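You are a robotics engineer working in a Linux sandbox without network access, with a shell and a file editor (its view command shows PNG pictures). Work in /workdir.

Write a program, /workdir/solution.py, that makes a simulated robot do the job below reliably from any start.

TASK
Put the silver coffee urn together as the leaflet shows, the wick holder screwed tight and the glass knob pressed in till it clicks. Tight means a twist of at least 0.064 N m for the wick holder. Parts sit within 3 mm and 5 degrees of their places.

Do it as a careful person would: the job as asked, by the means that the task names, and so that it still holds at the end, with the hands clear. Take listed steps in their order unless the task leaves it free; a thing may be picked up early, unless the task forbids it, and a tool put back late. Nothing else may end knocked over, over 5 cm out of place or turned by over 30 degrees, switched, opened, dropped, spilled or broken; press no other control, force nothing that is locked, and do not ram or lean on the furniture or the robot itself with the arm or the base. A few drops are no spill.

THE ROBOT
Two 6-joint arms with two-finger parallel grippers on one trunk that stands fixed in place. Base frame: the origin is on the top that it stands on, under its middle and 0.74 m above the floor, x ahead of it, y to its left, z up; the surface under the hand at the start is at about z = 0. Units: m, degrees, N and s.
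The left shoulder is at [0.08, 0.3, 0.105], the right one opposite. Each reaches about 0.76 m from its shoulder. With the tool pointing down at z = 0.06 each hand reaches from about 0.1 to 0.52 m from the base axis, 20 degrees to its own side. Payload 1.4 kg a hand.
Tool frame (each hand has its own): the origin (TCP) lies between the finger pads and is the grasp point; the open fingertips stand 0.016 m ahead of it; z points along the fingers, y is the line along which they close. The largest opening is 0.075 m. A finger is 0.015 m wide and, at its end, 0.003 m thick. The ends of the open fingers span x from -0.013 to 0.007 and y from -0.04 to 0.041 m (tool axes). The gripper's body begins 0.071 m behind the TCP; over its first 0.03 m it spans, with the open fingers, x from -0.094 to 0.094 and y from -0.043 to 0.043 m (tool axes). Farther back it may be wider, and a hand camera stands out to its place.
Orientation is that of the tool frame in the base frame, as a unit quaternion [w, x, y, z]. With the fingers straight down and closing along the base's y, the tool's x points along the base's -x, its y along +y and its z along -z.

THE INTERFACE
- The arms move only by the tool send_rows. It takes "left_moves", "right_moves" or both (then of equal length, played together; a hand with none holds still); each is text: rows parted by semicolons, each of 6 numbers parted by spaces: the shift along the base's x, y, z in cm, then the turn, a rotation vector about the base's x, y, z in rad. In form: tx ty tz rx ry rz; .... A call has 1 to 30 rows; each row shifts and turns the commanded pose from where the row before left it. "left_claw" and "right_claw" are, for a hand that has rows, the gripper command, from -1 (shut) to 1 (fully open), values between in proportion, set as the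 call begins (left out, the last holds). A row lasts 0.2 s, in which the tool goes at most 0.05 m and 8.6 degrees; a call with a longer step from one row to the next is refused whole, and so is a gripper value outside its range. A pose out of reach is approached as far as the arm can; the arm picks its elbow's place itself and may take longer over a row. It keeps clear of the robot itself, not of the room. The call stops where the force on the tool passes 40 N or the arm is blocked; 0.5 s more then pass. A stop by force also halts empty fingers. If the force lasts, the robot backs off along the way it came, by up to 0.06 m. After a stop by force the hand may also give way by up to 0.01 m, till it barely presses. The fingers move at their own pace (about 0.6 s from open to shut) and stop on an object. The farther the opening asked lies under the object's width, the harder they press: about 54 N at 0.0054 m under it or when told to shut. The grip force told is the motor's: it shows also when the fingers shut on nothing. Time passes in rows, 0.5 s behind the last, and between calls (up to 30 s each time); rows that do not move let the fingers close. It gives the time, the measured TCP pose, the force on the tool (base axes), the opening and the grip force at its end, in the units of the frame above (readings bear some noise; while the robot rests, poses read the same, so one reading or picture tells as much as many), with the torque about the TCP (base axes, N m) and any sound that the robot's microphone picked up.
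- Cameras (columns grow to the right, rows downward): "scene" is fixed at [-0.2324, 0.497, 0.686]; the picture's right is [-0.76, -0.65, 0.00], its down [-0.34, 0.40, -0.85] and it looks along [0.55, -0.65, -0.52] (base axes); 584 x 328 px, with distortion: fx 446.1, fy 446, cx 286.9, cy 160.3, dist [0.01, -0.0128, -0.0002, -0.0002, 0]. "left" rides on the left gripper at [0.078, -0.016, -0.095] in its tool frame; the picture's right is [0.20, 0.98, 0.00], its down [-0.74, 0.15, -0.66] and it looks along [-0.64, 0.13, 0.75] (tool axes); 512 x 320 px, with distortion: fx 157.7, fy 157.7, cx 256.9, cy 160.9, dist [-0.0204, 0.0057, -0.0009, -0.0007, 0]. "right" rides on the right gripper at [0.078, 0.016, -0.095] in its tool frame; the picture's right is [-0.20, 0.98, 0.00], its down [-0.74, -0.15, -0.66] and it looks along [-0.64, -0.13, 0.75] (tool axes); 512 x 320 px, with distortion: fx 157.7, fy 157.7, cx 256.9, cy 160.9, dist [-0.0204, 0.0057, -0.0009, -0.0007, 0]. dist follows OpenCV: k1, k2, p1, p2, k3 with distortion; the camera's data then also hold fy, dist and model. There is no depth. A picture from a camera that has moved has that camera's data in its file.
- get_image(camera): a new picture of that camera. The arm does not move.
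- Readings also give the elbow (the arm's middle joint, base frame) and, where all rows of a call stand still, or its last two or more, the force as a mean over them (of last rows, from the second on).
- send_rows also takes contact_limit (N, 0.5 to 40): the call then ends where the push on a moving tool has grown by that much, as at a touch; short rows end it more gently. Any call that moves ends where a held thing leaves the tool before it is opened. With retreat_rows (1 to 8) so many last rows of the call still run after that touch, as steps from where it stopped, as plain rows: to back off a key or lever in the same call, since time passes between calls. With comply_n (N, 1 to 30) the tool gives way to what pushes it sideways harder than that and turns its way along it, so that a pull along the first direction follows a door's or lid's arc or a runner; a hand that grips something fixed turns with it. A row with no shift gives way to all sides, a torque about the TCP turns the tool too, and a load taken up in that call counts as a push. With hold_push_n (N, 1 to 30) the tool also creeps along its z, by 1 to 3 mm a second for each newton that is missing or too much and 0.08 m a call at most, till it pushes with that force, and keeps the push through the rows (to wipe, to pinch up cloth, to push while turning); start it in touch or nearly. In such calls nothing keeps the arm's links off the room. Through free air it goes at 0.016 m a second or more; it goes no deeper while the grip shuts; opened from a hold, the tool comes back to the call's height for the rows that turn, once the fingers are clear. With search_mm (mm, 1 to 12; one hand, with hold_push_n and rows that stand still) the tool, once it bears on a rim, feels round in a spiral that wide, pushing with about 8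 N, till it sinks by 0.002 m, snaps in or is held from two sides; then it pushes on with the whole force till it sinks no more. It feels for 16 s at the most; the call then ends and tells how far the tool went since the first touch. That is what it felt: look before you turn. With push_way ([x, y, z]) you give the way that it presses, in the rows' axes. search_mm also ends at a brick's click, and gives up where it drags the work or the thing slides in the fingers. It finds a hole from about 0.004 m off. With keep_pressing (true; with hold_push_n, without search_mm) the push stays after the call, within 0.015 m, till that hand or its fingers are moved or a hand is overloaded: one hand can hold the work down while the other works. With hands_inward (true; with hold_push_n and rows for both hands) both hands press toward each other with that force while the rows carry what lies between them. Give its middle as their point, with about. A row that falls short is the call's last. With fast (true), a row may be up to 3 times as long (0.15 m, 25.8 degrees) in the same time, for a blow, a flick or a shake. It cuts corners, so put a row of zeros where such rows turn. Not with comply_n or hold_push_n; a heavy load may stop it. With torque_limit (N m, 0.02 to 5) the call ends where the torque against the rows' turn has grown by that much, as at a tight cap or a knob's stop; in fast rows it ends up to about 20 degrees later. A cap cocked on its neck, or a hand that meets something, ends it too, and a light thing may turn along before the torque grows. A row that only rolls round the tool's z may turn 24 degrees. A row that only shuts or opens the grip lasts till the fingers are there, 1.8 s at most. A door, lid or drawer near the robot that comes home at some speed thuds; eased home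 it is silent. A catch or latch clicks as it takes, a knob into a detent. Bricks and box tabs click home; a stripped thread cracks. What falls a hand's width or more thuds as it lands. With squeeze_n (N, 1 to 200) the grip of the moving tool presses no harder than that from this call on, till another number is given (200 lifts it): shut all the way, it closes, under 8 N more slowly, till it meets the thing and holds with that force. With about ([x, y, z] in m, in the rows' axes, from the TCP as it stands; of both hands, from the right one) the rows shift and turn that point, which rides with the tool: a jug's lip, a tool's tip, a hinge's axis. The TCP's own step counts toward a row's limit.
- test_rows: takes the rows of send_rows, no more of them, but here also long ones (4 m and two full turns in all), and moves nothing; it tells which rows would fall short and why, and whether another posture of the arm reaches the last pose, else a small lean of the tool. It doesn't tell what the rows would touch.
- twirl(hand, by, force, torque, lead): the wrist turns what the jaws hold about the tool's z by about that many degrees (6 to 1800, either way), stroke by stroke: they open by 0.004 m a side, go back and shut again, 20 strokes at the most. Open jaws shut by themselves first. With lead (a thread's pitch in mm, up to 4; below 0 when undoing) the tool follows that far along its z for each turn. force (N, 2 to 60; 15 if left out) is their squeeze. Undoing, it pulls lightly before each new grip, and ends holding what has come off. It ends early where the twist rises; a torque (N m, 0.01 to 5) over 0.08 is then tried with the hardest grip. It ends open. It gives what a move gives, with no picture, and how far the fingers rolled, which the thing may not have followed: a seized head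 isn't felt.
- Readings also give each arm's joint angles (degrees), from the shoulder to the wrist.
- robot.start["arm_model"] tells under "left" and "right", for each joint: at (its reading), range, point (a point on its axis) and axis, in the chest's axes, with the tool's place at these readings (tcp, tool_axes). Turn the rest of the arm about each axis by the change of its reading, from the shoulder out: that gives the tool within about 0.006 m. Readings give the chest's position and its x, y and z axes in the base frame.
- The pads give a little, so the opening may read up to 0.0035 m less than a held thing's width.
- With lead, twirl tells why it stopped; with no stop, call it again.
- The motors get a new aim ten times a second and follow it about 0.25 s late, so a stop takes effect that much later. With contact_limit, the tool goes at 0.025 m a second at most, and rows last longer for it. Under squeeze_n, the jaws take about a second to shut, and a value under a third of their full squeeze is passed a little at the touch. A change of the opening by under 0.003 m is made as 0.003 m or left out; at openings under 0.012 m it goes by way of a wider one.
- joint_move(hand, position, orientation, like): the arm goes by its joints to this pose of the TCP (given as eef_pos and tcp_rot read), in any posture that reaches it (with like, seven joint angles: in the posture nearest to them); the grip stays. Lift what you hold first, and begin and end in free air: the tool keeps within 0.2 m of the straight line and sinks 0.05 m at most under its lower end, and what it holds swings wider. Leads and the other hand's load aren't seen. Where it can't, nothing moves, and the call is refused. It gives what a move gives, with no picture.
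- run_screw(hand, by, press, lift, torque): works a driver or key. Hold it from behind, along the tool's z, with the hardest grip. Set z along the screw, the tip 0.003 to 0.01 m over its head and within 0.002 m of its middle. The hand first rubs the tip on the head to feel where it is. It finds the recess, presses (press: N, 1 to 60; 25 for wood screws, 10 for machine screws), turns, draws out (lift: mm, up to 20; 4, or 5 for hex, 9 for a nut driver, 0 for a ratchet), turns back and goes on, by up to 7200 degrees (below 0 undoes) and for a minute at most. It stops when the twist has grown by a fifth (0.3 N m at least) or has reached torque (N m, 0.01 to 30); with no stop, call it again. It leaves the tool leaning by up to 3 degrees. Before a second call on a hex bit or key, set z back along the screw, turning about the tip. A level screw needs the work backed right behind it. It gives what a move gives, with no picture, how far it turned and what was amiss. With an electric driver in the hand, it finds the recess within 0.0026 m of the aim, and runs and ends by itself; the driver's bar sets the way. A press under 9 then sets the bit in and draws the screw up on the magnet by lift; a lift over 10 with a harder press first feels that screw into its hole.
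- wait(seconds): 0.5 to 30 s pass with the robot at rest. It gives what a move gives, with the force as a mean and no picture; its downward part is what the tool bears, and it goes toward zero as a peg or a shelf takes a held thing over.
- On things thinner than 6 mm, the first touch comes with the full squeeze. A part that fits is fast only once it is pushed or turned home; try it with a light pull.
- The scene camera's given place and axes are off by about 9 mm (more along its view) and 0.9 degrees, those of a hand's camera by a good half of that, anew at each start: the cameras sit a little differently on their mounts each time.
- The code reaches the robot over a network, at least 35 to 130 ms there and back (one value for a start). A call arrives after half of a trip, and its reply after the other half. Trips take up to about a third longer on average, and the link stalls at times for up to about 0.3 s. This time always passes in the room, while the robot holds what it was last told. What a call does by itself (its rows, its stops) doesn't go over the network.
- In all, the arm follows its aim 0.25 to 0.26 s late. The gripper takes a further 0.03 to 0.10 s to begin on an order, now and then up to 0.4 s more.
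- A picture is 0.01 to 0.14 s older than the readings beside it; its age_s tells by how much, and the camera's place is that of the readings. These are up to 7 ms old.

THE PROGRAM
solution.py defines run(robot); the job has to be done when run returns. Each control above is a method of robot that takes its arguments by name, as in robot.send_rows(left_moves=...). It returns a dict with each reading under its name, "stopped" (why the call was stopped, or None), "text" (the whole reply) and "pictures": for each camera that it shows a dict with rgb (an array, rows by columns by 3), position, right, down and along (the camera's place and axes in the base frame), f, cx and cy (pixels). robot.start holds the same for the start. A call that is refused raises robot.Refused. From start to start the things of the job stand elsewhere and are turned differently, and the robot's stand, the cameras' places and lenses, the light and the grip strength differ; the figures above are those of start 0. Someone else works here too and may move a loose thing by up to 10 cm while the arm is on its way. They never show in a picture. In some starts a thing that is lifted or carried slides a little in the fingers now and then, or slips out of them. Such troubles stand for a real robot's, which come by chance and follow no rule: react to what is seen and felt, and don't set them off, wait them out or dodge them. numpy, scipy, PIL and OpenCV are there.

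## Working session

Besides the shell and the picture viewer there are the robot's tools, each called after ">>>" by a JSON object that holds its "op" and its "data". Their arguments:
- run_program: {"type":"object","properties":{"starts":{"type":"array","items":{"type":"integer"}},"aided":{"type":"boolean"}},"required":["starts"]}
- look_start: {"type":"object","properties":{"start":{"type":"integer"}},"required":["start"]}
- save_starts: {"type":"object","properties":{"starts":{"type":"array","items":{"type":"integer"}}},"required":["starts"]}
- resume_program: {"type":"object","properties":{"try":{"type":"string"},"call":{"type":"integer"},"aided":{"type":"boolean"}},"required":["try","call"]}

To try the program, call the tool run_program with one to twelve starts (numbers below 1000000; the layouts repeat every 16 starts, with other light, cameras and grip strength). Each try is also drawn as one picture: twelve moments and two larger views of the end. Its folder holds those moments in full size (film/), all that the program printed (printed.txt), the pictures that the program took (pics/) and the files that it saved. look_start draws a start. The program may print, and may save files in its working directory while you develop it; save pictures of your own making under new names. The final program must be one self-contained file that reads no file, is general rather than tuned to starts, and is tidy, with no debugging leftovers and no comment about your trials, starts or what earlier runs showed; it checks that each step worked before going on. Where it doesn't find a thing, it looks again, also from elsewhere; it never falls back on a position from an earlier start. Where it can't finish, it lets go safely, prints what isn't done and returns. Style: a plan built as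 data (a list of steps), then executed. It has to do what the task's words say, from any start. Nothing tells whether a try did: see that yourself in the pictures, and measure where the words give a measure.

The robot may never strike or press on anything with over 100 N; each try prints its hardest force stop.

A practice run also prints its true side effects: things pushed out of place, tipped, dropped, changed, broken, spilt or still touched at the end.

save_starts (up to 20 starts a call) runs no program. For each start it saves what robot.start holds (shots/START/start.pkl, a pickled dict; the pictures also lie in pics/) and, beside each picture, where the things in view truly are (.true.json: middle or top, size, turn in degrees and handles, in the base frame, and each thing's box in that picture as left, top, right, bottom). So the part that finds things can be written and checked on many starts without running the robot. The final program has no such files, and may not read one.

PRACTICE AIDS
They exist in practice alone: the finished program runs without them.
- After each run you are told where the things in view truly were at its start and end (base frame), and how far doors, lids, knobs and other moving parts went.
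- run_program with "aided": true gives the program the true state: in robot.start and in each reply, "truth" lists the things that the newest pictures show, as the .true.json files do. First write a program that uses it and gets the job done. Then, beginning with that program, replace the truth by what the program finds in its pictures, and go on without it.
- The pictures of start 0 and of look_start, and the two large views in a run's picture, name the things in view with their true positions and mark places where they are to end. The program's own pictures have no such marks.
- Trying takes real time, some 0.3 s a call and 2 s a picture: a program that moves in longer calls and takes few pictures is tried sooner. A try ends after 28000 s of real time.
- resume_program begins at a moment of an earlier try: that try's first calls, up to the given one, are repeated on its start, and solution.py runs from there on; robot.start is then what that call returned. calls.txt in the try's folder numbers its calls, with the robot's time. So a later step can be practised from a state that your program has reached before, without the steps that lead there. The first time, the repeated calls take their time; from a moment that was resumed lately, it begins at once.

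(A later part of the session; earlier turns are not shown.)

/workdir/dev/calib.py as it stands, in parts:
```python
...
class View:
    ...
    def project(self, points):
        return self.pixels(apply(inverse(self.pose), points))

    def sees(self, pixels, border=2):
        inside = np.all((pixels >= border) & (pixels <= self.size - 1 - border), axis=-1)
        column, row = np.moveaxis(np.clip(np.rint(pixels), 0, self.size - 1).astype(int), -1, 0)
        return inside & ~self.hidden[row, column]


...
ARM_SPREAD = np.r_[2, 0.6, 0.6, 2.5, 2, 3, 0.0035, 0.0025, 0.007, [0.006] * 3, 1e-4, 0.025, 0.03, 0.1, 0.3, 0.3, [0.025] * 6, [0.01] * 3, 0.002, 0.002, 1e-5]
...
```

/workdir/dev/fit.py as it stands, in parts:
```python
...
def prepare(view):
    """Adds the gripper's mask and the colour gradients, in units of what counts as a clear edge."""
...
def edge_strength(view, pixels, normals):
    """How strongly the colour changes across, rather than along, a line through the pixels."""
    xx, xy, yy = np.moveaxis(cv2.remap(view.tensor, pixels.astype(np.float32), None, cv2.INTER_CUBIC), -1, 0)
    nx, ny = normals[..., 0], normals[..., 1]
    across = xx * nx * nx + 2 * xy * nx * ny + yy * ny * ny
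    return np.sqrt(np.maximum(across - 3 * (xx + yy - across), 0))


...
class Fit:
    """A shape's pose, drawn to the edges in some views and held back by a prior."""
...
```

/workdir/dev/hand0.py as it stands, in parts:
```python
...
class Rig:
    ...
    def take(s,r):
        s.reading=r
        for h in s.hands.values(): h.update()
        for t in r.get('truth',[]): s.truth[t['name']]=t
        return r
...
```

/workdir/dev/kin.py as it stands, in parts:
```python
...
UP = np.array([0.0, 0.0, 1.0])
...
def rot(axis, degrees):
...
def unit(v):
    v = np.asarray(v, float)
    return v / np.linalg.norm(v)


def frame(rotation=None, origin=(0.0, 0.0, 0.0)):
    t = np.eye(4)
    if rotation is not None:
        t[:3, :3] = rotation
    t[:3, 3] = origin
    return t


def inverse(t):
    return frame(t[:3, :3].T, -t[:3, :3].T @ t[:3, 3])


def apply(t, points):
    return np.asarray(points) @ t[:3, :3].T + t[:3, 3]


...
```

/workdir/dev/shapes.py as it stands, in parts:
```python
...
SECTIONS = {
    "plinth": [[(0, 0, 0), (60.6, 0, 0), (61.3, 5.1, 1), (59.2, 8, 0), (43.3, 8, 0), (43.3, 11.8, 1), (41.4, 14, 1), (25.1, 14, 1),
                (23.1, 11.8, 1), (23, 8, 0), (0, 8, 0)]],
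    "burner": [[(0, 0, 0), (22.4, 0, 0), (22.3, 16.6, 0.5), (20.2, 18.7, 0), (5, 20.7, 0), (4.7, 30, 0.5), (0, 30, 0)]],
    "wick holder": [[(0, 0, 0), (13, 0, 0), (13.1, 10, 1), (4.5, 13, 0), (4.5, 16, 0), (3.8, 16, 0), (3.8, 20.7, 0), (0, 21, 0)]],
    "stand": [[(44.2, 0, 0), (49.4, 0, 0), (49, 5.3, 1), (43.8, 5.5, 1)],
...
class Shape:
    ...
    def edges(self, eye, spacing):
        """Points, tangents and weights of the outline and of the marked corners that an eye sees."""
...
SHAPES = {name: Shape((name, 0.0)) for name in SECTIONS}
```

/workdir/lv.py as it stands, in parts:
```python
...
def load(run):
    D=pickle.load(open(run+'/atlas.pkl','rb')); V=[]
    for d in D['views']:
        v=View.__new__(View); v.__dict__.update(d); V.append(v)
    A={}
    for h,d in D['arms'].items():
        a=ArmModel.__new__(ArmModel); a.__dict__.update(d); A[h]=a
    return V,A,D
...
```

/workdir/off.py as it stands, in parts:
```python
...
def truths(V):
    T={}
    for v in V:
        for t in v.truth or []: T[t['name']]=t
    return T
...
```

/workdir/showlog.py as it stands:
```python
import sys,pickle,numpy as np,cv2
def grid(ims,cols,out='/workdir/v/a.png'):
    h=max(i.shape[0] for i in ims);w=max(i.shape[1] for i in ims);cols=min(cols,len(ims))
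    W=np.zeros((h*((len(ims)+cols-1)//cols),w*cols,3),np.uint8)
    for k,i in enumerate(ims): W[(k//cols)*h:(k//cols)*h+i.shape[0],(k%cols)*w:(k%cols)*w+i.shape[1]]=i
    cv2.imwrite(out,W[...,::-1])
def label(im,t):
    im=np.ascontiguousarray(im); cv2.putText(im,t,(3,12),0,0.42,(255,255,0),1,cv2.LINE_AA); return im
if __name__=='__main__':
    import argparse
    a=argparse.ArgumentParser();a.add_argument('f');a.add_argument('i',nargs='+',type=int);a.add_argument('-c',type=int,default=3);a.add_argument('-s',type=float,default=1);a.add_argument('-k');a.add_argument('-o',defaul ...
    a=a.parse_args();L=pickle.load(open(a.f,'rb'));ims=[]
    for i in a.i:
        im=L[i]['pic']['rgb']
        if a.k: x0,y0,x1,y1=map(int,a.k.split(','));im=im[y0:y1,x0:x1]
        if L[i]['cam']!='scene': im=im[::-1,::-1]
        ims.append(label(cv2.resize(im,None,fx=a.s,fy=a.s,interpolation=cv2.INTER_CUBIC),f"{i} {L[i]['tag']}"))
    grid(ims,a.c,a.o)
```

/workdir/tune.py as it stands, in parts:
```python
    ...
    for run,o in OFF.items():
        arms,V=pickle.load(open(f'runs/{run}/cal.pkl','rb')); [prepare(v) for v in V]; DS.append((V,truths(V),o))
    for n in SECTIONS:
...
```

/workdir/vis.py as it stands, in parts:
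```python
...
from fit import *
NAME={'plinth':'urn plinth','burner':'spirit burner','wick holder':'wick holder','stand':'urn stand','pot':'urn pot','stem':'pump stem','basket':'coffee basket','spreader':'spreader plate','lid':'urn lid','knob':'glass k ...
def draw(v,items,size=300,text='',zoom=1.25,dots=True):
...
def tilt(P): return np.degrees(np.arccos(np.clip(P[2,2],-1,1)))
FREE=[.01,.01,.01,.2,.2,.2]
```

```bash
cd /workdir && cat runs/008*/log.txt; python3 off.py runs/008_start* | grep -v '^[lr] \[0.9\|slack' | cut -c1-150; cat > dev/scan.py <<'E'
from fit import *  #DEV

# ------------------------------------------------------------ finding parts
BOARD = 0.008
DIRECTIONS, BRASS, COOL = 8, 8, 9
TINTS = {"burner": (BRASS, 0.012, 0.012), "wick holder": (BRASS, 0.006, 0.009), "knob": (COOL, 0.014, 0.007)}
TILE, GRID = 0.075, 0.0025


def clue_maps(view):
    """Undistorted maps of the lines in each direction, of brass and of cool colour."""
    if not hasattr(view, "clues"):
        grid = np.dstack(np.meshgrid(np.arange(view.size[0]), np.arange(view.size[1])))
        pixels = view.pixels(np.dstack([(grid - view.middle) / view.focal, np.ones(grid.shape[:2])])).astype(np.float32)
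        usable = np.float32(view.sees(pixels))
        maps = []
        for angle in np.arange(DIRECTIONS) * np.pi / DIRECTIONS:
            strength = edge_strength(view, pixels, np.float32([np.cos(angle), np.sin(angle)]))
            line = usable * strength**2 / (1 + strength**2)
            maps.append(cv2.GaussianBlur(line, (0, 0), 0.8) - 0.9 * cv2.GaussianBlur(line, (0, 0), 4))
        red, green, blue = np.moveaxis(cv2.remap(cv2.GaussianBlur(view.rgb.astype(np.float32), (0, 0), 1), pixels, None, cv2.INTER_LINEAR), -1, 0)
        total = red + green + blue + 30
        maps += [np.clip(((green - blue) / total - 0.1) / 0.06, 0, 1), np.clip(((blue - red) / total + 0.1) / 0.07, 0, 1)]
        view.clues, view.usable = np.float16(np.array(maps) * usable), usable
    return view.clues, view.usable


def gather(view, points, layers, shifts):
    """The clues under the points, and whether they are in sight, for each shift of them all."""
    clues, usable = clue_maps(view)
    lens = np.array([[view.focal[0], 0, view.middle[0] + 0.5], [0, view.focal[1], view.middle[1] + 0.5], [0, 0, 1]]) @ view.pose[:3, :3].T
    u, v, w = np.float32(lens @ (points - view.pose[:3, 3]).T)[:, None, :] + np.float32(lens @ shifts.T)[:, :, None]
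    w = 1 / np.maximum(w, 0.01)
    index = np.clip(v * w, 0, view.size[1] - 1).astype(np.int32) * view.size[0] + np.clip(u * w, 0, view.size[0] - 1).astype(np.int32)
    return clues.take(index + layers * usable.size).astype(np.float32), usable.take(index)


def tint_score(name, pose, views, shifts=np.zeros((1, 3))):
    """How far the part's colour is found inside it, and not around it."""
    if name not in TINTS:
        return np.ones(len(shifts))
    layer, height, radius = TINTS[name]
    circle = np.array([rot("z", angle)[0] for angle in range(0, 360, 45)])
    inside = apply(pose, radius * circle + height * UP)
    around = apply(pose, height * UP) + (SHAPES[name].radius + 0.009) * circle
    found, seen = np.sum([gather(view, np.vstack([inside, around]), layer, shifts) for view in views], 0).reshape(2, -1, 2, 8).sum(3)
    return np.maximum((found / (seen + 2)) @ (1, -1), 0)


def best_views(views, point, count, limit=0.42):
    """The views that see a point from nearest by and most from above."""
    def cost(view):
        sight = view.pose[:3, 3] - point
        halo = view.project(point + 0.025 * np.vstack([np.eye(3)[:2], -np.eye(3)[:2], 0 * UP]))
        return np.linalg.norm(sight) * (1.4 - 0.4 * unit(sight)[2]) / max(view.sees(halo).mean(), 0.01)**0.7
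    return [view for price, _, view in sorted((cost(v), k, v) for k, v in enumerate(views))[:count] if price < limit]


def scan(name, rest, tiles):
    """Likely poses of a part, best first: the pose rest, shifted over tiles given as (middle, views)."""
    shape, found = SHAPES[name], []
    steps = np.arange(-TILE / 2, TILE / 2, GRID)
    shifts = np.array([[x, y, 0] for x in steps for y in steps])
    for middle, views in tiles:
        pose = frame(None, (*middle, 0)) @ rest
        tint = tint_score(name, pose, views, shifts)
        if tint.max() < 0.25:
            continue
        total, count = np.zeros(len(shifts)), np.full(len(shifts), 40.0)
        for view in views:
            points, tangents, _ = shape.edges(apply(inverse(pose), view.pose[:3, 3]), shape.radius / 8)
            every = max(1, len(points) // 50)
            points, tangents = apply(pose, points[::every]), tangents[::every] @ pose[:3, :3].T
            run = view.project(points + 1e-4 * tangents) - view.project(points)
            layers = np.rint(np.arctan2(-run[:, 0], run[:, 1]) / np.pi * DIRECTIONS).astype(np.int32) % DIRECTIONS
            clues, seen = gather(view, points, layers, shifts)
            total, count = total + clues.sum(1), count + seen.sum(1)
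        score = (total / count + 0.1 * (name in TINTS)) * tint
        found.append((score.max(), frame(None, shifts[score.argmax()]) @ pose))
    return sorted(found, key=lambda item: -item[0])


def tiles_over(views, low, high):
    middles = [(x, y) for x in np.arange(low[0] + TILE / 2, high[0] + TILE / 2, TILE) for y in np.arange(low[1] + TILE / 2, high[1] + TILE / 2, TILE)]
    tiles = [(middle, best_views(views, np.r_[middle, 0.02], 4)) for middle in middles]
    return [tile for tile in tiles if tile[1]]
E
cat > t11.py <<'E'
from vis import *
from scan import *
import glob
for run in sorted(glob.glob('runs/00[78]_*')):
    arms,V=pickle.load(open(f'{run}/cal.pkl','rb')); T=truths(V); t0=time.time(); [prepare(v) for v in V]
    tiles=tiles_over(V,(0.08,-0.75),(0.5,0.55)); t1=time.time()
    R=sorted([(s,p,z) for z in (-.008,-.003,.003,.008) for s,p in scan('plinth',frame(None,(0,0,z)),tiles)[:2]],key=lambda r:-r[0])
    f=Fit(SHAPES['plinth'],R[0][1],best_views(V,R[0][1][:3,3],6),FREE); z0=f.pose[2,3]
    off=f.pose[:3,3]-T['urn plinth']['centre']; print(run,len(tiles),'plinth',np.round([r[0] for r in R[:6]],2),round(f.score,2),off[:2]*1000,round(z0*1000,1),round(tilt(f.pose),1),round(time.time()-t1,1))
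    out=''
    for n in list(SECTIONS)[1:]:
        R=scan(n,frame(None,(0,0,z0+BOARD)),tiles); c=np.array(T[NAME[n]]['centre'])[:2]+off[:2]-[0,.0155*(n=='pot')]; good=[];bad=[]
        for k,(s,p) in enumerate(R[:5]):
            W=best_views(V,apply(p,SHAPES[n].middle),5,.5)
            if not W: continue
            f=Fit(SHAPES[n],p,W,FREE); (good if np.linalg.norm(apply(f.pose,SHAPES[n].middle)[:2]-c)<0.015 else bad).append((round(f.score*100),round(s*100),k,round(tilt(f.pose))))
        out+=f"  {n[:4]}{'*%d'%T[NAME[n]]['tilt'] if T[NAME[n]]['tilt'] else ''} {max(good) if good else None}/{max(bad)[:2] if bad else ''}".replace(', ',',')
    print(out,round(time.time()-t0))
E
python3 t11.py
```

```text
runs/008_start17 {'left': 21621, 'right': 19143} 25747 3.6206016540527344
l [-0.51  0.37  0.18 -0.99 -1.62  2.6 ] [-0.6 -6.7  4.5] [-0.26  0.36  0.31] [0.   0.04 0.04 0.26 0.79 0.43] [-2.5  2.   1.2] [ 0.13 -0.28]
r [-0.57  0.02 -0.12  2.62 -0.93 -0.  ] [ 3.7  5.9 -0.4] [0.45 0.22 0.11] [0.   0.04 0.06 0.26 1.07 0.51] [ 2.5 -2.  -1.2] [-0.13  0.29]
runs/008_start23 {'left': 20481, 'right': 20711} 25909 3.6673941612243652
l [-0.56  0.36  0.04 -1.67  0.33 -2.11] [ 2.5 -2.8  4.4] [0.37 0.19 0.15] [0.   0.05 0.07 0.22 0.88 0.45] [-3.5 -0.4  1.4] [-0.03 -0.01]
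r [-0.9   0.16  0.04  1.51  1.03 -1.77] [ 3.3  2.9 -4.5] [-0.09 -0.16 -0.2 ] [0.   0.04 0.07 0.28 0.99 0.48] [ 3.5  0.4 -1.4] [0.03 0.01]
runs/008_start25 {'left': 15552, 'right': 17810} 22344 3.426131248474121
l [ 0.15  0.3  -0.07  2.64  0.39  1.83] [0.8 0.3 3.2] [ 0.55 -0.05 -0.12] [0.   0.04 0.06 0.33 1.18 0.64] [ 0.9  0.5 -0.4] [0.13 0.31]
r [0.2  0.99 0.11 1.13 0.89 0.54] [ -1.5 -10.6   1. ] [-0.07 -0.01  0.  ] [0.   0.03 0.07 0.3  0.78 0.51] [-0.9 -0.5  0.4] [-0.13 -0.31]
runs/008_start26 {'left': 9709, 'right': 23309} 21372 3.9430489540100098
l [ 0.8   1.14 -0.73 -0.71 -1.07 -0.27] [-1.   2.2  1.5] [-0.37  0.    0.01] [0.   0.04 0.05 0.2  0.92 0.47] [ 2.6  1.6 -2.7] [-0.03 -0.4 ]
r [ 0.21  0.13 -0.06 -4.12  0.51 -4.67] [-0.5 -1.4 -0.2] [ 0.35 -0.12 -0.01] [0.   0.04 0.06 0.29 1.02 0.55] [-2.6 -1.6  2.7] [0.04 0.4 ]
runs/008_start29 {'left': 18103, 'right': 14659} 20929 3.297882556915283
l [-0.51  0.07 -0.14  0.15  1.53 -1.3 ] [-0.1  3.6 -5.9] [0.36 0.56 0.51] [0.   0.05 0.06 0.26 0.99 0.52] [-1.2  0.3  0.4] [-0.03  0.11]
r [ 0.01  0.06  0.03  0.47  0.3  -2.66] [-1.3 -2.7  6.6] [-0.35 -0.07  0.01] [0.   0.05 0.06 0.32 1.02 0.57] [ 1.2 -0.3 -0.4] [ 0.03 -0.11]
runs/008_start30 {'left': 25183, 'right': 19195} 27467 3.3181707859039307
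l [-0.41  0.93 -0.28  0.32 -0.64 -2.45] [ 1.4  2.4 -4.8] [0.   0.03 0.03] [0.   0.04 0.05 0.25 0.81 0.41] [-2.7 -0.8  0.8] [ 0.07 -0.41]
r [-0.75 -0.01 -0.34  3.12 -0.28 -1.02] [ 7.7 -4.7 12.1] [-0.37 -0.05 -0.22] [0.   0.04 0.06 0.34 1.21 0.59] [ 2.7  0.8 -0.8] [-0.07  0.41]
runs/007_start16 90 plinth [0.27 0.24 0.22 0.21 0.18 0.17] 0.58 [6.539 5.692] -1.9 0.4 2.5
  burn (49,31,0,1)/(12,5)  wick (57,23,0,4)/(20,10)  stan (56,19,0,0)/(21,9)  pot (58,20,0,1)/(19,7)  stem (47,18,0,1)/(30,10)  bask (59,23,0,2)/(24,9)  spre*14 (58,19,0,13)/(34,12)  lid (72,35,0,1)/(50,18)  knob (39,20,0,13)/(30,14) 6
runs/007_start21 89 plinth [0.21 0.19 0.17 0.14 0.13 0.12] 0.53 [2.886 3.103] -2.5 1.2 2.3
  burn*21 (44,29,0,11)/(12,4)  wick (56,20,0,1)/(23,10)  stan (61,18,0,1)/(24,9)  pot (53,17,0,1)/(18,7)  stem (64,31,0,1)/(34,11)  bask (46,23,0,2)/(24,12)  spre*14 (72,32,0,13)/(32,14)  lid (73,36,0,1)/(46,12)  knob (28,27,0,19)/(37,23) 6
runs/007_start22 88 plinth [0.22 0.21 0.14 0.11 0.11 0.1 ] 0.52 [7.338 1.43 ] -6.0 1.1 2.3
  burn (54,26,0,2)/(10,7)  wick (59,31,0,2)/(28,10)  stan (61,20,0,1)/(28,9)  pot (60,19,0,1)/(16,7)  stem (69,28,0,1)/(26,8)  bask (50,27,0,2)/(27,11)  spre (76,32,0,0)/(30,13)  lid (81,42,0,1)/(56,18)  knob*90 (68,39,0,11)/(36,11) 6
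runs/007_start28 90 plinth [0.24 0.17 0.16 0.15 0.14 0.14] 0.56 [-4.224  1.387] -2.7 1.3 2.4
  burn (51,30,0,2)/(14,7)  wick (59,29,0,2)/(28,11)  stan (64,19,0,1)/(28,9)  pot (62,20,0,1)/(18,6)  stem (71,33,0,1)/(29,9)  bask (62,28,0,1)/(34,12)  spre*14 (76,29,0,13)/(33,14)  lid (84,40,0,1)/(54,19)  knob*53 (56,31,0,4)/(35,23) 6
runs/008_start17 91 plinth [0.19 0.18 0.17 0.13 0.12 0.12] 0.58 [-4.329 -6.322] -2.8 0.7 2.4
  burn (58,37,0,2)/(18,5)  wick (56,20,0,3)/(25,12)  stan*6 (42,17,0,1)/(29,10)  pot (66,21,0,1)/(25,7)  stem (72,34,0,1)/(33,15)  bask (56,28,0,1)/(34,11)  spre (81,41,0,1)/(30,13)  lid (85,38,0,1)/(48,16)  knob (49,30,0,4)/(40,11) 6
runs/008_start23 91 plinth [0.21 0.21 0.15 0.12 0.11 0.09] 0.55 [-1.798 -0.672] -3.8 1.3 2.3
  burn*16 (43,25,0,14)/(18,5)  wick (61,30,0,1)/(26,12)  stan (61,15,1,1)/(24,7)  pot (59,20,0,1)/(22,7)  stem (69,34,0,1)/(23,11)  bask (49,23,0,3)/(29,10)  spre (73,33,0,1)/(28,14)  lid (77,34,0,1)/(54,15)  knob (42,30,0,9)/(37,25) 6
runs/008_start25 92 plinth [0.25 0.2  0.19 0.12 0.11 0.11] 0.53 [-11.521   1.805] -1.7 0.9 2.3
  burn (52,16,0,3)/(12,7)  wick (59,28,0,2)/(25,9)  stan*5 (53,15,0,3)/(27,9)  pot (60,20,0,2)/(19,8)  stem (67,27,0,2)/(30,9)  bask*15 (45,18,0,7)/(21,9)  spre (73,38,0,1)/(29,12)  lid (78,38,0,1)/(39,16)  knob (48,20,1,16)/(29,21) 6
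runs/008_start26 97 plinth [0.25 0.24 0.18 0.14 0.13 0.12] 0.58 [12.516  3.323] -3.9 0.8 2.4
  burn (51,26,1,2)/(14,4)  wick (63,31,0,2)/(19,9)  stan (56,18,0,0)/(23,8)  pot (58,22,0,1)/(20,8)  stem (52,18,0,4)/(26,10)  bask (61,20,0,1)/(22,8)  spre (67,39,0,2)/(28,10)  lid (76,41,0,1)/(52,14)  knob (49,32,0,5)/(36,25) 6
runs/008_start29 89 plinth [0.23 0.21 0.19 0.14 0.13 0.1 ] 0.58 [-2.61   3.134] -1.6 1.0 2.2
  burn (33,12,0,4)/(15,6)  wick (70,32,0,0)/(23,11)  stan (64,17,0,1)/(26,8)  pot (69,25,0,1)/(21,7)  stem (71,29,0,1)/(37,8)  bask (62,28,0,1)/(35,12)  spre*14 (61,18,0,13)/(34,14)  lid (87,36,0,1)/(48,15)  knob (45,26,0,4)/(29,14) 5
runs/008_start30 91 plinth [0.26 0.22 0.22 0.16 0.11 0.09] 0.59 [-6.876 -2.481] -1.3 0.9 2.2
  burn (50,31,0,3)/(11,7)  wick (59,26,0,3)/(27,13)  stan (61,17,0,1)/(26,9)  pot (67,22,0,1)/(23,7)  stem (65,29,0,1)/(33,9)  bask*12 (52,21,0,7)/(24,10)  spre (84,36,0,0)/(31,16)  lid (82,39,0,1)/(46,12)  knob (45,29,0,5)/(33,13) 5
```

```bash
cd /workdir && sed -i 's/\[0.01\] \* 3, 0.002, 0.002, 1e-5\]/[0.008] * 3, 0.005, 0.005, 1e-5]/' dev/calib.py && python3 off.py runs/00[78]_start* >/dev/null; cat > t12.py <<'E'
from vis import *
from scan import *
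import glob
ALL={}
for run in sorted(glob.glob('runs/00[78]_*')):
    arms,V=pickle.load(open(f'{run}/cal.pkl','rb')); T=truths(V); [prepare(v) for v in V]
    tiles=tiles_over(V,(0.08,-0.75),(0.5,0.55)); A=[];B=[];tv=[]
    for n in SECTIONS:
        if T[NAME[n]]['tilt'] or n=='knob': continue
        c=np.array(T[NAME[n]]['centre'])-[0,.0155*(n=='pot'),0]; c[2]=BOARD*(n!='plinth')
        R=[r for r in scan(n,frame(None,(0,0,c[2]-.003)),[t for t in tiles if np.linalg.norm(t[0]-c[:2])<.08]) if np.linalg.norm(r[1][:2,3]-c[:2])<.02]
        W=best_views(V,apply(R[0][1],SHAPES[n].middle),6,.5); f=Fit(SHAPES[n],R[0][1],W,FREE)
        d=np.mean([v.pose[:3,3] for v in W],0)-c; d[2]=0; d=unit(d)
        A.append(c);B.append(f.pose[:3,3]); tv.append((n,f.pose[:3,2],d))
    A=np.array(A);B=np.array(B); R,_=Rotation.align_vectors(B-B.mean(0),A-A.mean(0)); res=(B-B.mean(0))-R.apply(A-A.mean(0)); up=R.apply(UP)
    sc=np.sum(res*(A-A.mean(0)))/np.sum((A-A.mean(0))**2)
    print(run[-7:],'rot',np.degrees(R.as_rotvec()).round(2),'scale%',round(sc*100,2),'rms',(res.std(0)*1000).round(2))
    for (n,a,d),r in zip(tv,res): ALL.setdefault(n,[]).append(np.r_[np.degrees((a-up)@d),np.degrees((a-up)@np.cross(UP,d)),r@d*1000,r[2]*1000])
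for n,a in ALL.items(): print(n,'tilt to cam, side, shift to cam, dz',np.mean(a,0).round(2),np.std(a,0).round(2))
E
python3 t12.py
```

```text
start16 rot [ 0.17  0.44 -0.23] scale% 2.06 rms [8.27 7.14 0.69]
start21 rot [-0.12  0.25 -0.17] scale% -0.07 rms [0.26 0.43 0.5 ]
start22 rot [0.06 0.52 0.03] scale% 0.12 rms [0.43 0.56 0.6 ]
start28 rot [-0.01  0.32 -0.03] scale% 0.16 rms [1.02 0.37 0.37]
start17 rot [ 0.01  0.24 -0.93] scale% 0.08 rms [0.22 0.26 0.74]
start23 rot [-0.12  0.55 -0.75] scale% 0.04 rms [0.27 0.39 0.7 ]
start25 rot [-0.01  0.67  0.34] scale% -0.02 rms [0.28 0.17 0.66]
start26 rot [-0.    0.63  0.54] scale% 0.15 rms [0.77 0.58 0.4 ]
start29 rot [-0.21 -0.03 -0.16] scale% -0.12 rms [0.75 0.34 1.12]
start30 rot [-0.1   0.79 -0.76] scale% -0.03 rms [0.5  0.47 0.68]
plinth tilt to cam, side, shift to cam, dz [-0.49 -0.23 -0.15 -0.8 ] [0.31 0.26 1.02 0.49]
burner tilt to cam, side, shift to cam, dz [-0.68  0.32 -0.09  0.15] [0.83 1.59 0.52 0.93]
wick holder tilt to cam, side, shift to cam, dz [-1.1  -0.02  0.36  0.2 ] [1.   0.72 0.33 0.3 ]
stand tilt to cam, side, shift to cam, dz [0.41 0.34 0.3  0.32] [0.23 0.18 1.97 0.45]
pot tilt to cam, side, shift to cam, dz [-0.64  0.46  0.3  -0.1 ] [0.21 0.17 1.33 0.29]
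stem tilt to cam, side, shift to cam, dz [-0.1   0.22 -1.51  0.71] [1.47 0.42 3.45 0.67]
basket tilt to cam, side, shift to cam, dz [-0.19  0.65 -0.2  -0.29] [1.   0.91 1.39 0.47]
lid tilt to cam, side, shift to cam, dz [-0.32  0.13 -0.15  0.04] [0.26 0.36 0.91 0.43]
spreader tilt to cam, side, shift to cam, dz [-0.27  0.28 -0.13 -0.3 ] [0.41 0.79 0.19 0.47]
```

```bash
cd /workdir && ls && ls dev && wc -l dev/*.py
```

```text
__pycache__
dev
fin.py
fin2.py
fitk.py
kin0.py
log.txt
lv.py
mk.sh
mont.py
off.py
pics
prof.py
runs
rv.py
sfm.py
shots
showlog.py
solution.py
start0
t1.py
t10.py
t11.py
t12.py
t2.py
t3.py
t4.py
t5.py
t6.py
t7.py
t8.py
t9.py
tune.py
v
vis.py
atlas.py
calib.py
e1.py
e2.py
e3.py
e4.py
e5.py
explore_base.py
fit.py
grip.py
hand0.py
head.py
kin.py
scan.py
shapes.py
  232 dev/atlas.py
  166 dev/calib.py
   24 dev/e1.py
   30 dev/e2.py
   28 dev/e3.py
   21 dev/e4.py
   18 dev/e5.py
   45 dev/explore_base.py
   83 dev/fit.py
   21 dev/grip.py
   89 dev/hand0.py
    4 dev/head.py
  147 dev/kin.py
   86 dev/scan.py
   91 dev/shapes.py
 1085 total
```

```bash
cd /workdir && cat dev/head.py dev/kin.py dev/calib.py
```

```text
import cv2
import numpy as np
from scipy import ndimage, sparse
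from scipy.spatial.transform import Rotation
from head import *  #DEV

# ---------------------------------------------------------------- geometry
UP = np.array([0.0, 0.0, 1.0])
FINGERS_DOWN = np.diag([-1.0, 1.0, -1.0])


def rot(axis, degrees):
    c, s = np.cos(np.radians(degrees)), np.sin(np.radians(degrees))
    if axis == "x":
        return np.array([[1, 0, 0], [0, c, -s], [0, s, c]])
    if axis == "y":
        return np.array([[c, 0, s], [0, 1, 0], [-s, 0, c]])
    return np.array([[c, -s, 0], [s, c, 0], [0, 0, 1]])


def from_rotvec(v):
    return Rotation.from_rotvec(v).as_matrix()


def to_rotvec(m):
    return Rotation.from_matrix(m).as_rotvec()


def unit(v):
    v = np.asarray(v, float)
    return v / np.linalg.norm(v)


def frame(rotation=None, origin=(0.0, 0.0, 0.0)):
    t = np.eye(4)
    if rotation is not None:
        t[:3, :3] = rotation
    t[:3, 3] = origin
    return t


def inverse(t):
    return frame(t[:3, :3].T, -t[:3, :3].T @ t[:3, 3])


def apply(t, points):
    return np.asarray(points) @ t[:3, :3].T + t[:3, 3]


def wrap(degrees):
    return (degrees + 180.0) % 360.0 - 180.0


def tool_axes(heading, pitch=0.0):
    """Fingers down, then raised by pitch toward the heading; the jaws close level."""
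    return rot("z", heading) @ rot("y", -pitch) @ FINGERS_DOWN


# -------------------------------------------------------------- kinematics
SIDE = {"left": 1.0, "right": -1.0}
UPPER_ARM, FOREARM, WRIST_DROP = 0.264, np.array([0.245, 0.0, 0.06]), 0.074
WRIST_TO_TCP = np.array([-0.044, 0.0, -0.1663])
JOINT_RANGE = np.array([[-148, 148], [-88, 118], [2, 175], [-88, 88], [-88, 88], [-118, 118]], float)


def arm_base(hand):
    return np.array([0.06, 0.3 * SIDE[hand], 0.105])


def joints_of(reading, hand):
    a, s = reading[hand + "_joint angles"], SIDE[hand]
    return np.array([-s * a[0], a[1], a[3], a[4], s * (a[5] - 90.0), s * a[6]])


def links(hand, q):
    """Frames of shoulder, elbow, wrist pitch, wrist yaw, roll and tool."""
    shoulder = frame(rot("z", q[0]), arm_base(hand)) @ frame(rot("y", q[1]), (0.02, 0, 0))
    elbow = shoulder @ frame(rot("y", q[2] - 90), (0, 0, UPPER_ARM))
    pitch = elbow @ frame(rot("y", q[3] - 90), FOREARM)
    yaw = pitch @ frame(rot("x", q[4]), (0, 0, -WRIST_DROP))
    roll = yaw @ frame(rot("z", q[5]))
    return shoulder, elbow, pitch, yaw, roll, roll @ frame(FINGERS_DOWN, WRIST_TO_TCP)


def forward(hand, q):
    return links(hand, q)[-1]


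def solve_joints(hand, tool):
    """Joint angles for a tool pose, or None where the arm is too short."""
    roll = tool[:3, :3] @ FINGERS_DOWN
    wrist = tool[:3, 3] - roll @ WRIST_TO_TCP - arm_base(hand)
    heading = np.degrees(np.arctan2(wrist[1], wrist[0]))
    local = rot("z", -heading) @ roll
    lean = np.degrees(np.arctan2(local[0, 2], local[2, 2]))
    side = -np.degrees(np.arcsin(np.clip(local[1, 2], -1, 1)))
    spin = np.degrees(np.arctan2(local[1, 0], local[1, 1]))
    x, _, z = rot("z", -heading) @ wrist + WRIST_DROP * rot("y", lean)[:, 2] - (0.02, 0, 0)
    fore, span = np.linalg.norm(FOREARM), np.hypot(x, z)
    if not abs(UPPER_ARM - fore) + 0.02 < span < UPPER_ARM + fore - 0.004:
        return None
    shoulder = np.degrees(np.arctan2(x, z) - np.arccos((UPPER_ARM**2 + span**2 - fore**2) / (2 * UPPER_ARM * span)))
    bend = np.degrees(np.arccos((span**2 - UPPER_ARM**2 - fore**2) / (2 * UPPER_ARM * fore)))
    elbow = bend + np.degrees(np.arctan2(FOREARM[2], FOREARM[0]))
    return np.array([heading, shoulder, elbow, lean - shoulder - elbow + 180, side, spin])


def joint_margin(hand, tool):
    """Degrees left to the nearest joint stop; negative out of reach."""
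    q = solve_joints(hand, tool)
    return -90.0 if q is None else float(np.min([q - JOINT_RANGE[:, 0], JOINT_RANGE[:, 1] - q]))


def tool_reading(reading, hand):
    w, x, y, z = reading[hand + "_tcp_rot"]
    return frame(Rotation.from_quat([x, y, z, w]).as_matrix(), reading[hand + "_eef_pos"])


def jacobian(hand, q, point):
    """Shift of a point on the hand (m) and turn of the hand (rad) for each degree of each joint."""
    shoulder, elbow, pitch, yaw, roll, _ = links(hand, q)
    origins = np.array([arm_base(hand)] + [f[:3, 3] for f in (shoulder, elbow, pitch, yaw, roll)])
    axes = np.array([UP, shoulder[:3, 1], elbow[:3, 1], pitch[:3, 1], yaw[:3, 0], roll[:3, 2]])
    return np.radians(np.vstack([np.cross(axes, point - origins).T, axes.T]))


def gravity_torques(hand, q, load):
    """Rough torque (N m) of the links' weight, and of a held load (kg, place in the tool frame), at each joint."""
    shoulder, elbow, pitch, yaw, roll, tool = links(hand, q)
    masses = [(1.2, apply(shoulder, (0, 0, 0.132))), (1.0, apply(elbow, (0.12, 0, 0.05))),
              (0.4, apply(pitch, (0, 0, -0.05))), (0.35, apply(yaw, (0, 0, -0.02))),
              (0.6, apply(roll, (-0.02, 0, -0.08))), (load[0], apply(tool, load[1]))]
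    torques = np.zeros(6)
    for i, (mass, place) in enumerate(masses):
        torques[:i + 2] += np.degrees(-9.81 * mass * jacobian(hand, q, place)[2, :i + 2])
    return torques


def pose_gap(a, b):
    """Shift and rotation vector, in base axes, that take pose b to pose a."""
    return np.r_[a[:3, 3] - b[:3, 3], to_rotvec(a[:3, :3] @ b[:3, :3].T)]


def motor_angles(reading, hand):
    """Joint angles, sharpened by the finer reading of the tool's pose."""
    q = joints_of(reading, hand)
    tool = forward(hand, q)
    weight = np.repeat([1 / 0.00012, 1 / 0.001], 3)
    j = jacobian(hand, q, tool[:3, 3]) * weight[:, None]
    gap = pose_gap(tool_reading(reading, hand), tool) * weight
    return q + np.linalg.solve(j.T @ j + np.eye(6) / 0.045**2, j.T @ gap)
from kin import *  #DEV

# ------------------------------------------------------------------ cameras
def camera_pose(picture):
    u, _, vt = np.linalg.svd(np.array([picture["right"], picture["down"], picture["along"]]).T)
    return frame(u @ vt, picture["position"])


class View:
    """A hand camera's picture, with the motors' state at the time."""

    def __init__(self, picture, arm, motors, flank, load, width):
        self.rgb = np.ascontiguousarray(picture["rgb"])
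        self.size = np.array(self.rgb.shape[1::-1])
        self.focal = np.array([picture["f"], picture.get("fy", picture["f"])], float)
        self.middle = np.array([picture["cx"], picture["cy"]], float) - 0.5
        self.dist = np.array(picture.get("dist", np.zeros(5)), float)
        self.arm, self.motors, self.flank, self.width = arm, motors, flank, width
        self.torques = gravity_torques(arm.name, motors, load)
        self.slack = np.zeros(6)
        self.hidden = np.zeros(self.rgb.shape[:2], bool)
        self.place()

    def place(self):
        self.joints = self.motors + self.arm.bend(self.torques, self.flank) + self.slack
        self.tool = self.arm.foot @ forward(self.arm.name, self.joints)
        self.pose = self.tool @ self.arm.mount

    def pixels(self, points):
        """Pixels of points given in the camera's frame; far outside the picture if behind it."""
        depth = np.maximum(points[..., 2], 1e-3)
        x, y = np.clip(points[..., 0] / depth, -9, 9), np.clip(points[..., 1] / depth, -9, 9)
        k1, k2, p1, p2, k3 = self.dist
        r2 = np.minimum(x * x + y * y, 4.5)
        radial = 1 + r2 * (k1 + r2 * (k2 + r2 * k3))
        u = x * radial + 2 * p1 * x * y + p2 * (r2 + 2 * x * x)
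        v = y * radial + p1 * (r2 + 2 * y * y) + 2 * p2 * x * y
        return np.stack([u, v], -1) * self.focal + self.middle

    def project(self, points):
        return self.pixels(apply(inverse(self.pose), points))

    def sees(self, pixels, border=2):
        inside = np.all((pixels >= border) & (pixels <= self.size - 1 - border), axis=-1)
        column, row = np.moveaxis(np.clip(np.rint(pixels), 0, self.size - 1).astype(int), -1, 0)
        return inside & ~self.hidden[row, column]


# --------------------------------------------------------- self-calibration
NO_LOAD = (0.0, (0.0, 0.0, 0.0))
OFFSET, MOUNT, SAG, PLAY, FOOT = (slice(k, k + 6) for k in range(0, 30, 6))
ARM_PRIOR = np.r_[np.zeros(12), 0, 0.045, 0.07, 0.28, 0.9, 0.55, 0.125, 0.02, 0.005, 0.02, 0.05, 0.025, np.zeros(6)]
ARM_SPREAD = np.r_[2, 0.6, 0.6, 2.5, 2, 3, 0.0035, 0.0025, 0.007, [0.006] * 3, 1e-4, 0.025, 0.03, 0.1, 0.3, 0.3, [0.025] * 6, [0.008] * 3, 0.005, 0.005, 1e-5]
JOINT_SLACK = np.array([0.04, 0.025, 0.025, 0.04, 0.05, 0.04])


class ArmModel:
    """What lies between the motors' readings and the true hand: offsets, sag, play and the camera's mount."""

    def __init__(self, name, start):
        self.name = name
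        self.drawn_mount = inverse(tool_reading(start, name)) @ camera_pose(start["pictures"][name])
        self.params = ARM_PRIOR.copy()

    @property
    def mount(self):
        error = self.params[MOUNT]
        return self.drawn_mount @ frame(from_rotvec(error[3:]), error[:3])

    @property
    def foot(self):
        error, base = self.params[FOOT], arm_base(self.name)
        return frame(from_rotvec(error[3:]), base + error[:3]) @ frame(None, -base)

    def bend(self, torques, flank):
        return self.params[OFFSET] + self.params[SAG] * torques - self.params[PLAY] * flank


def stereographic_rays(columns, rows):
    x, y = (columns - 300.0) / 480.0, (rows - 210.0) / 480.0
    return np.stack([2 * x, 2 * y, 1 - x * x - y * y], -1) / (1 + x * x + y * y)[..., None]


def landmarks(view):
    """Rays and descriptors of SIFT features, found on a projection that keeps shapes up to the picture's edge."""
    pixels = view.pixels(stereographic_rays(*np.meshgrid(np.arange(600.0), np.arange(420.0)))).astype(np.float32)
    grey = cv2.remap(cv2.cvtColor(view.rgb, cv2.COLOR_RGB2GRAY), pixels, None, cv2.INTER_CUBIC, None, cv2.BORDER_REPLICATE)
    usable = cv2.erode(np.uint8(view.sees(pixels)), np.ones((9, 9), np.uint8))
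    sift = cv2.SIFT_create(1200, contrastThreshold=0.012, enable_precise_upscale=True)
    keys, codes = sift.detectAndCompute(grey, usable)
    keep = [i for i, key in enumerate(keys) if key.size < 14]
    if not keep:
        return np.zeros((0, 3)), np.zeros((0, 128), np.float32)
    return stereographic_rays(*np.array([keys[i].pt for i in keep]).T), np.sqrt(codes / codes.sum(1, keepdims=True))[keep]


def pair_up(a, b):
    """Indices of descriptors that are clearly each other's best match."""
    if min(len(a), len(b)) < 10:
        return np.zeros((2, 0), int)
    likeness = a @ b.T
    rows, best = np.arange(len(a)), likeness.argmax(1)
    first, mutual = likeness[rows, best], likeness.argmax(0)[best] == rows
    likeness[rows, best] = 0
    rows = rows[mutual & (1 - first < 0.55 * (1 - likeness.max(1)))]
    return np.array([rows, best[rows]])


def epipolar_miss(a, b, baseline):
    """Angle (rad) by which two rays from the ends of a baseline fail to meet."""
    across_a, across_b = np.cross(baseline, a), np.cross(baseline, b)
    return np.sum(across_a * b, 1) / np.sqrt(np.sum(across_a**2 + across_b**2, 1) + 1e-8)


def calibrate(arms, views):
    """Fits the arms' models so that the rays to the same landmark meet; returns how many do for each arm."""
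    marks = [landmarks(view) for view in views]
    ends, rays = [], []
    for i, j in zip(*np.triu_indices(len(views), 1)):
        gap = pose_gap(views[i].pose, views[j].pose)
        if np.linalg.norm(gap[:3]) > 0.015 and views[i].pose[:3, 2] @ views[j].pose[:3, 2] > 0.3:
            first, second = pair_up(marks[i][1], marks[j][1])
            if len(first) >= 12:
                ends.append(np.tile([i, j], (len(first), 1)))
                rays.append(np.stack([marks[i][0][first], marks[j][0][second]], 1))
    if not ends:
        return {arm.name: 0 for arm in arms}
    ends, rays = np.vstack(ends), np.vstack(rays)
    width, count = len(ARM_PRIOR), len(views)
    owner = np.array([arms.index(view.arm) for view in views])
    firmness = np.concatenate([ARM_SPREAD] * len(arms) + [JOINT_SLACK] * count)**-2.0
    columns = (6 * ends[:, :, None] + np.arange(6)).ravel()
    for scale in (0.03, 0.02, 0.012, 0.008, 0.005, 0.004, 0.003, 0.002, 0.002, 0.0015, 0.0015, 0.0015):
        poses = np.array([view.pose for view in views])[ends]
        a, b = np.einsum("nkij,nkj->kni", poses[..., :3, :3], rays)
        baseline = poses[:, 1, :3, 3] - poses[:, 0, :3, 3]
        miss = epipolar_miss(a, b, baseline)
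        slopes = np.zeros((len(miss), 12))
        for k, nudge in enumerate(1e-6 * np.eye(3)):
            slopes[:, 6 + k] = (epipolar_miss(a, b, baseline + nudge) - miss) / 1e-6
            slopes[:, 3 + k] = (epipolar_miss(a + np.cross(nudge, a), b, baseline) - miss) / 1e-6
            slopes[:, 9 + k] = (epipolar_miss(a, b + np.cross(nudge, b), baseline) - miss) / 1e-6
        slopes[:, :3] = -slopes[:, 6:9]
        weight = 1 / (1 + (miss / (2 * scale))**2) / (2 * scale)
        by_pose = sparse.csr_matrix(((slopes * weight[:, None]).ravel(), columns, 12 * np.arange(len(miss) + 1)), (len(miss), 6 * count))
        chain = np.zeros((6 * count, len(firmness)))
        for k, view in enumerate(views):
            eye = apply(inverse(view.arm.foot), view.pose[:3, 3])
            j = jacobian(view.arm.name, view.joints, eye)
            own = chain[6 * k:6 * k + 6, owner[k] * width:(owner[k] + 1) * width]
            own[:, OFFSET], own[:, SAG], own[:, PLAY] = j, j * view.torques, -j * view.flank
            own[:, MOUNT] = np.kron(np.eye(2), view.pose[:3, :3])
            own[:, FOOT] = np.eye(6)
            own[:3, FOOT][:, 3:] = np.cross(np.eye(3), eye - arm_base(view.arm.name)).T
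            chain[6 * k:6 * k + 6, len(arms) * width + 6 * k:][:, :6] = j
        drift = np.concatenate([arm.params - ARM_PRIOR for arm in arms] + [view.slack for view in views])
        info = chain.T @ (by_pose.T @ by_pose).toarray() @ chain + np.diag(firmness)
        change = -np.linalg.solve(info, chain.T @ (by_pose.T @ (miss * weight)) + firmness * drift)
        for k, arm in enumerate(arms):
            arm.params += change[k * width:(k + 1) * width]
        for view, slack in zip(views, change[len(arms) * width:].reshape(-1, 6)):
            view.slack += slack
            view.place()
    calibrate.info, calibrate.miss, calibrate.ends, calibrate.rays = info, miss, ends, rays  #DEV
    meeting = owner[ends[np.abs(miss) < 0.003]]
    return {arm.name: int(np.sum(meeting == k)) for k, arm in enumerate(arms)}
```

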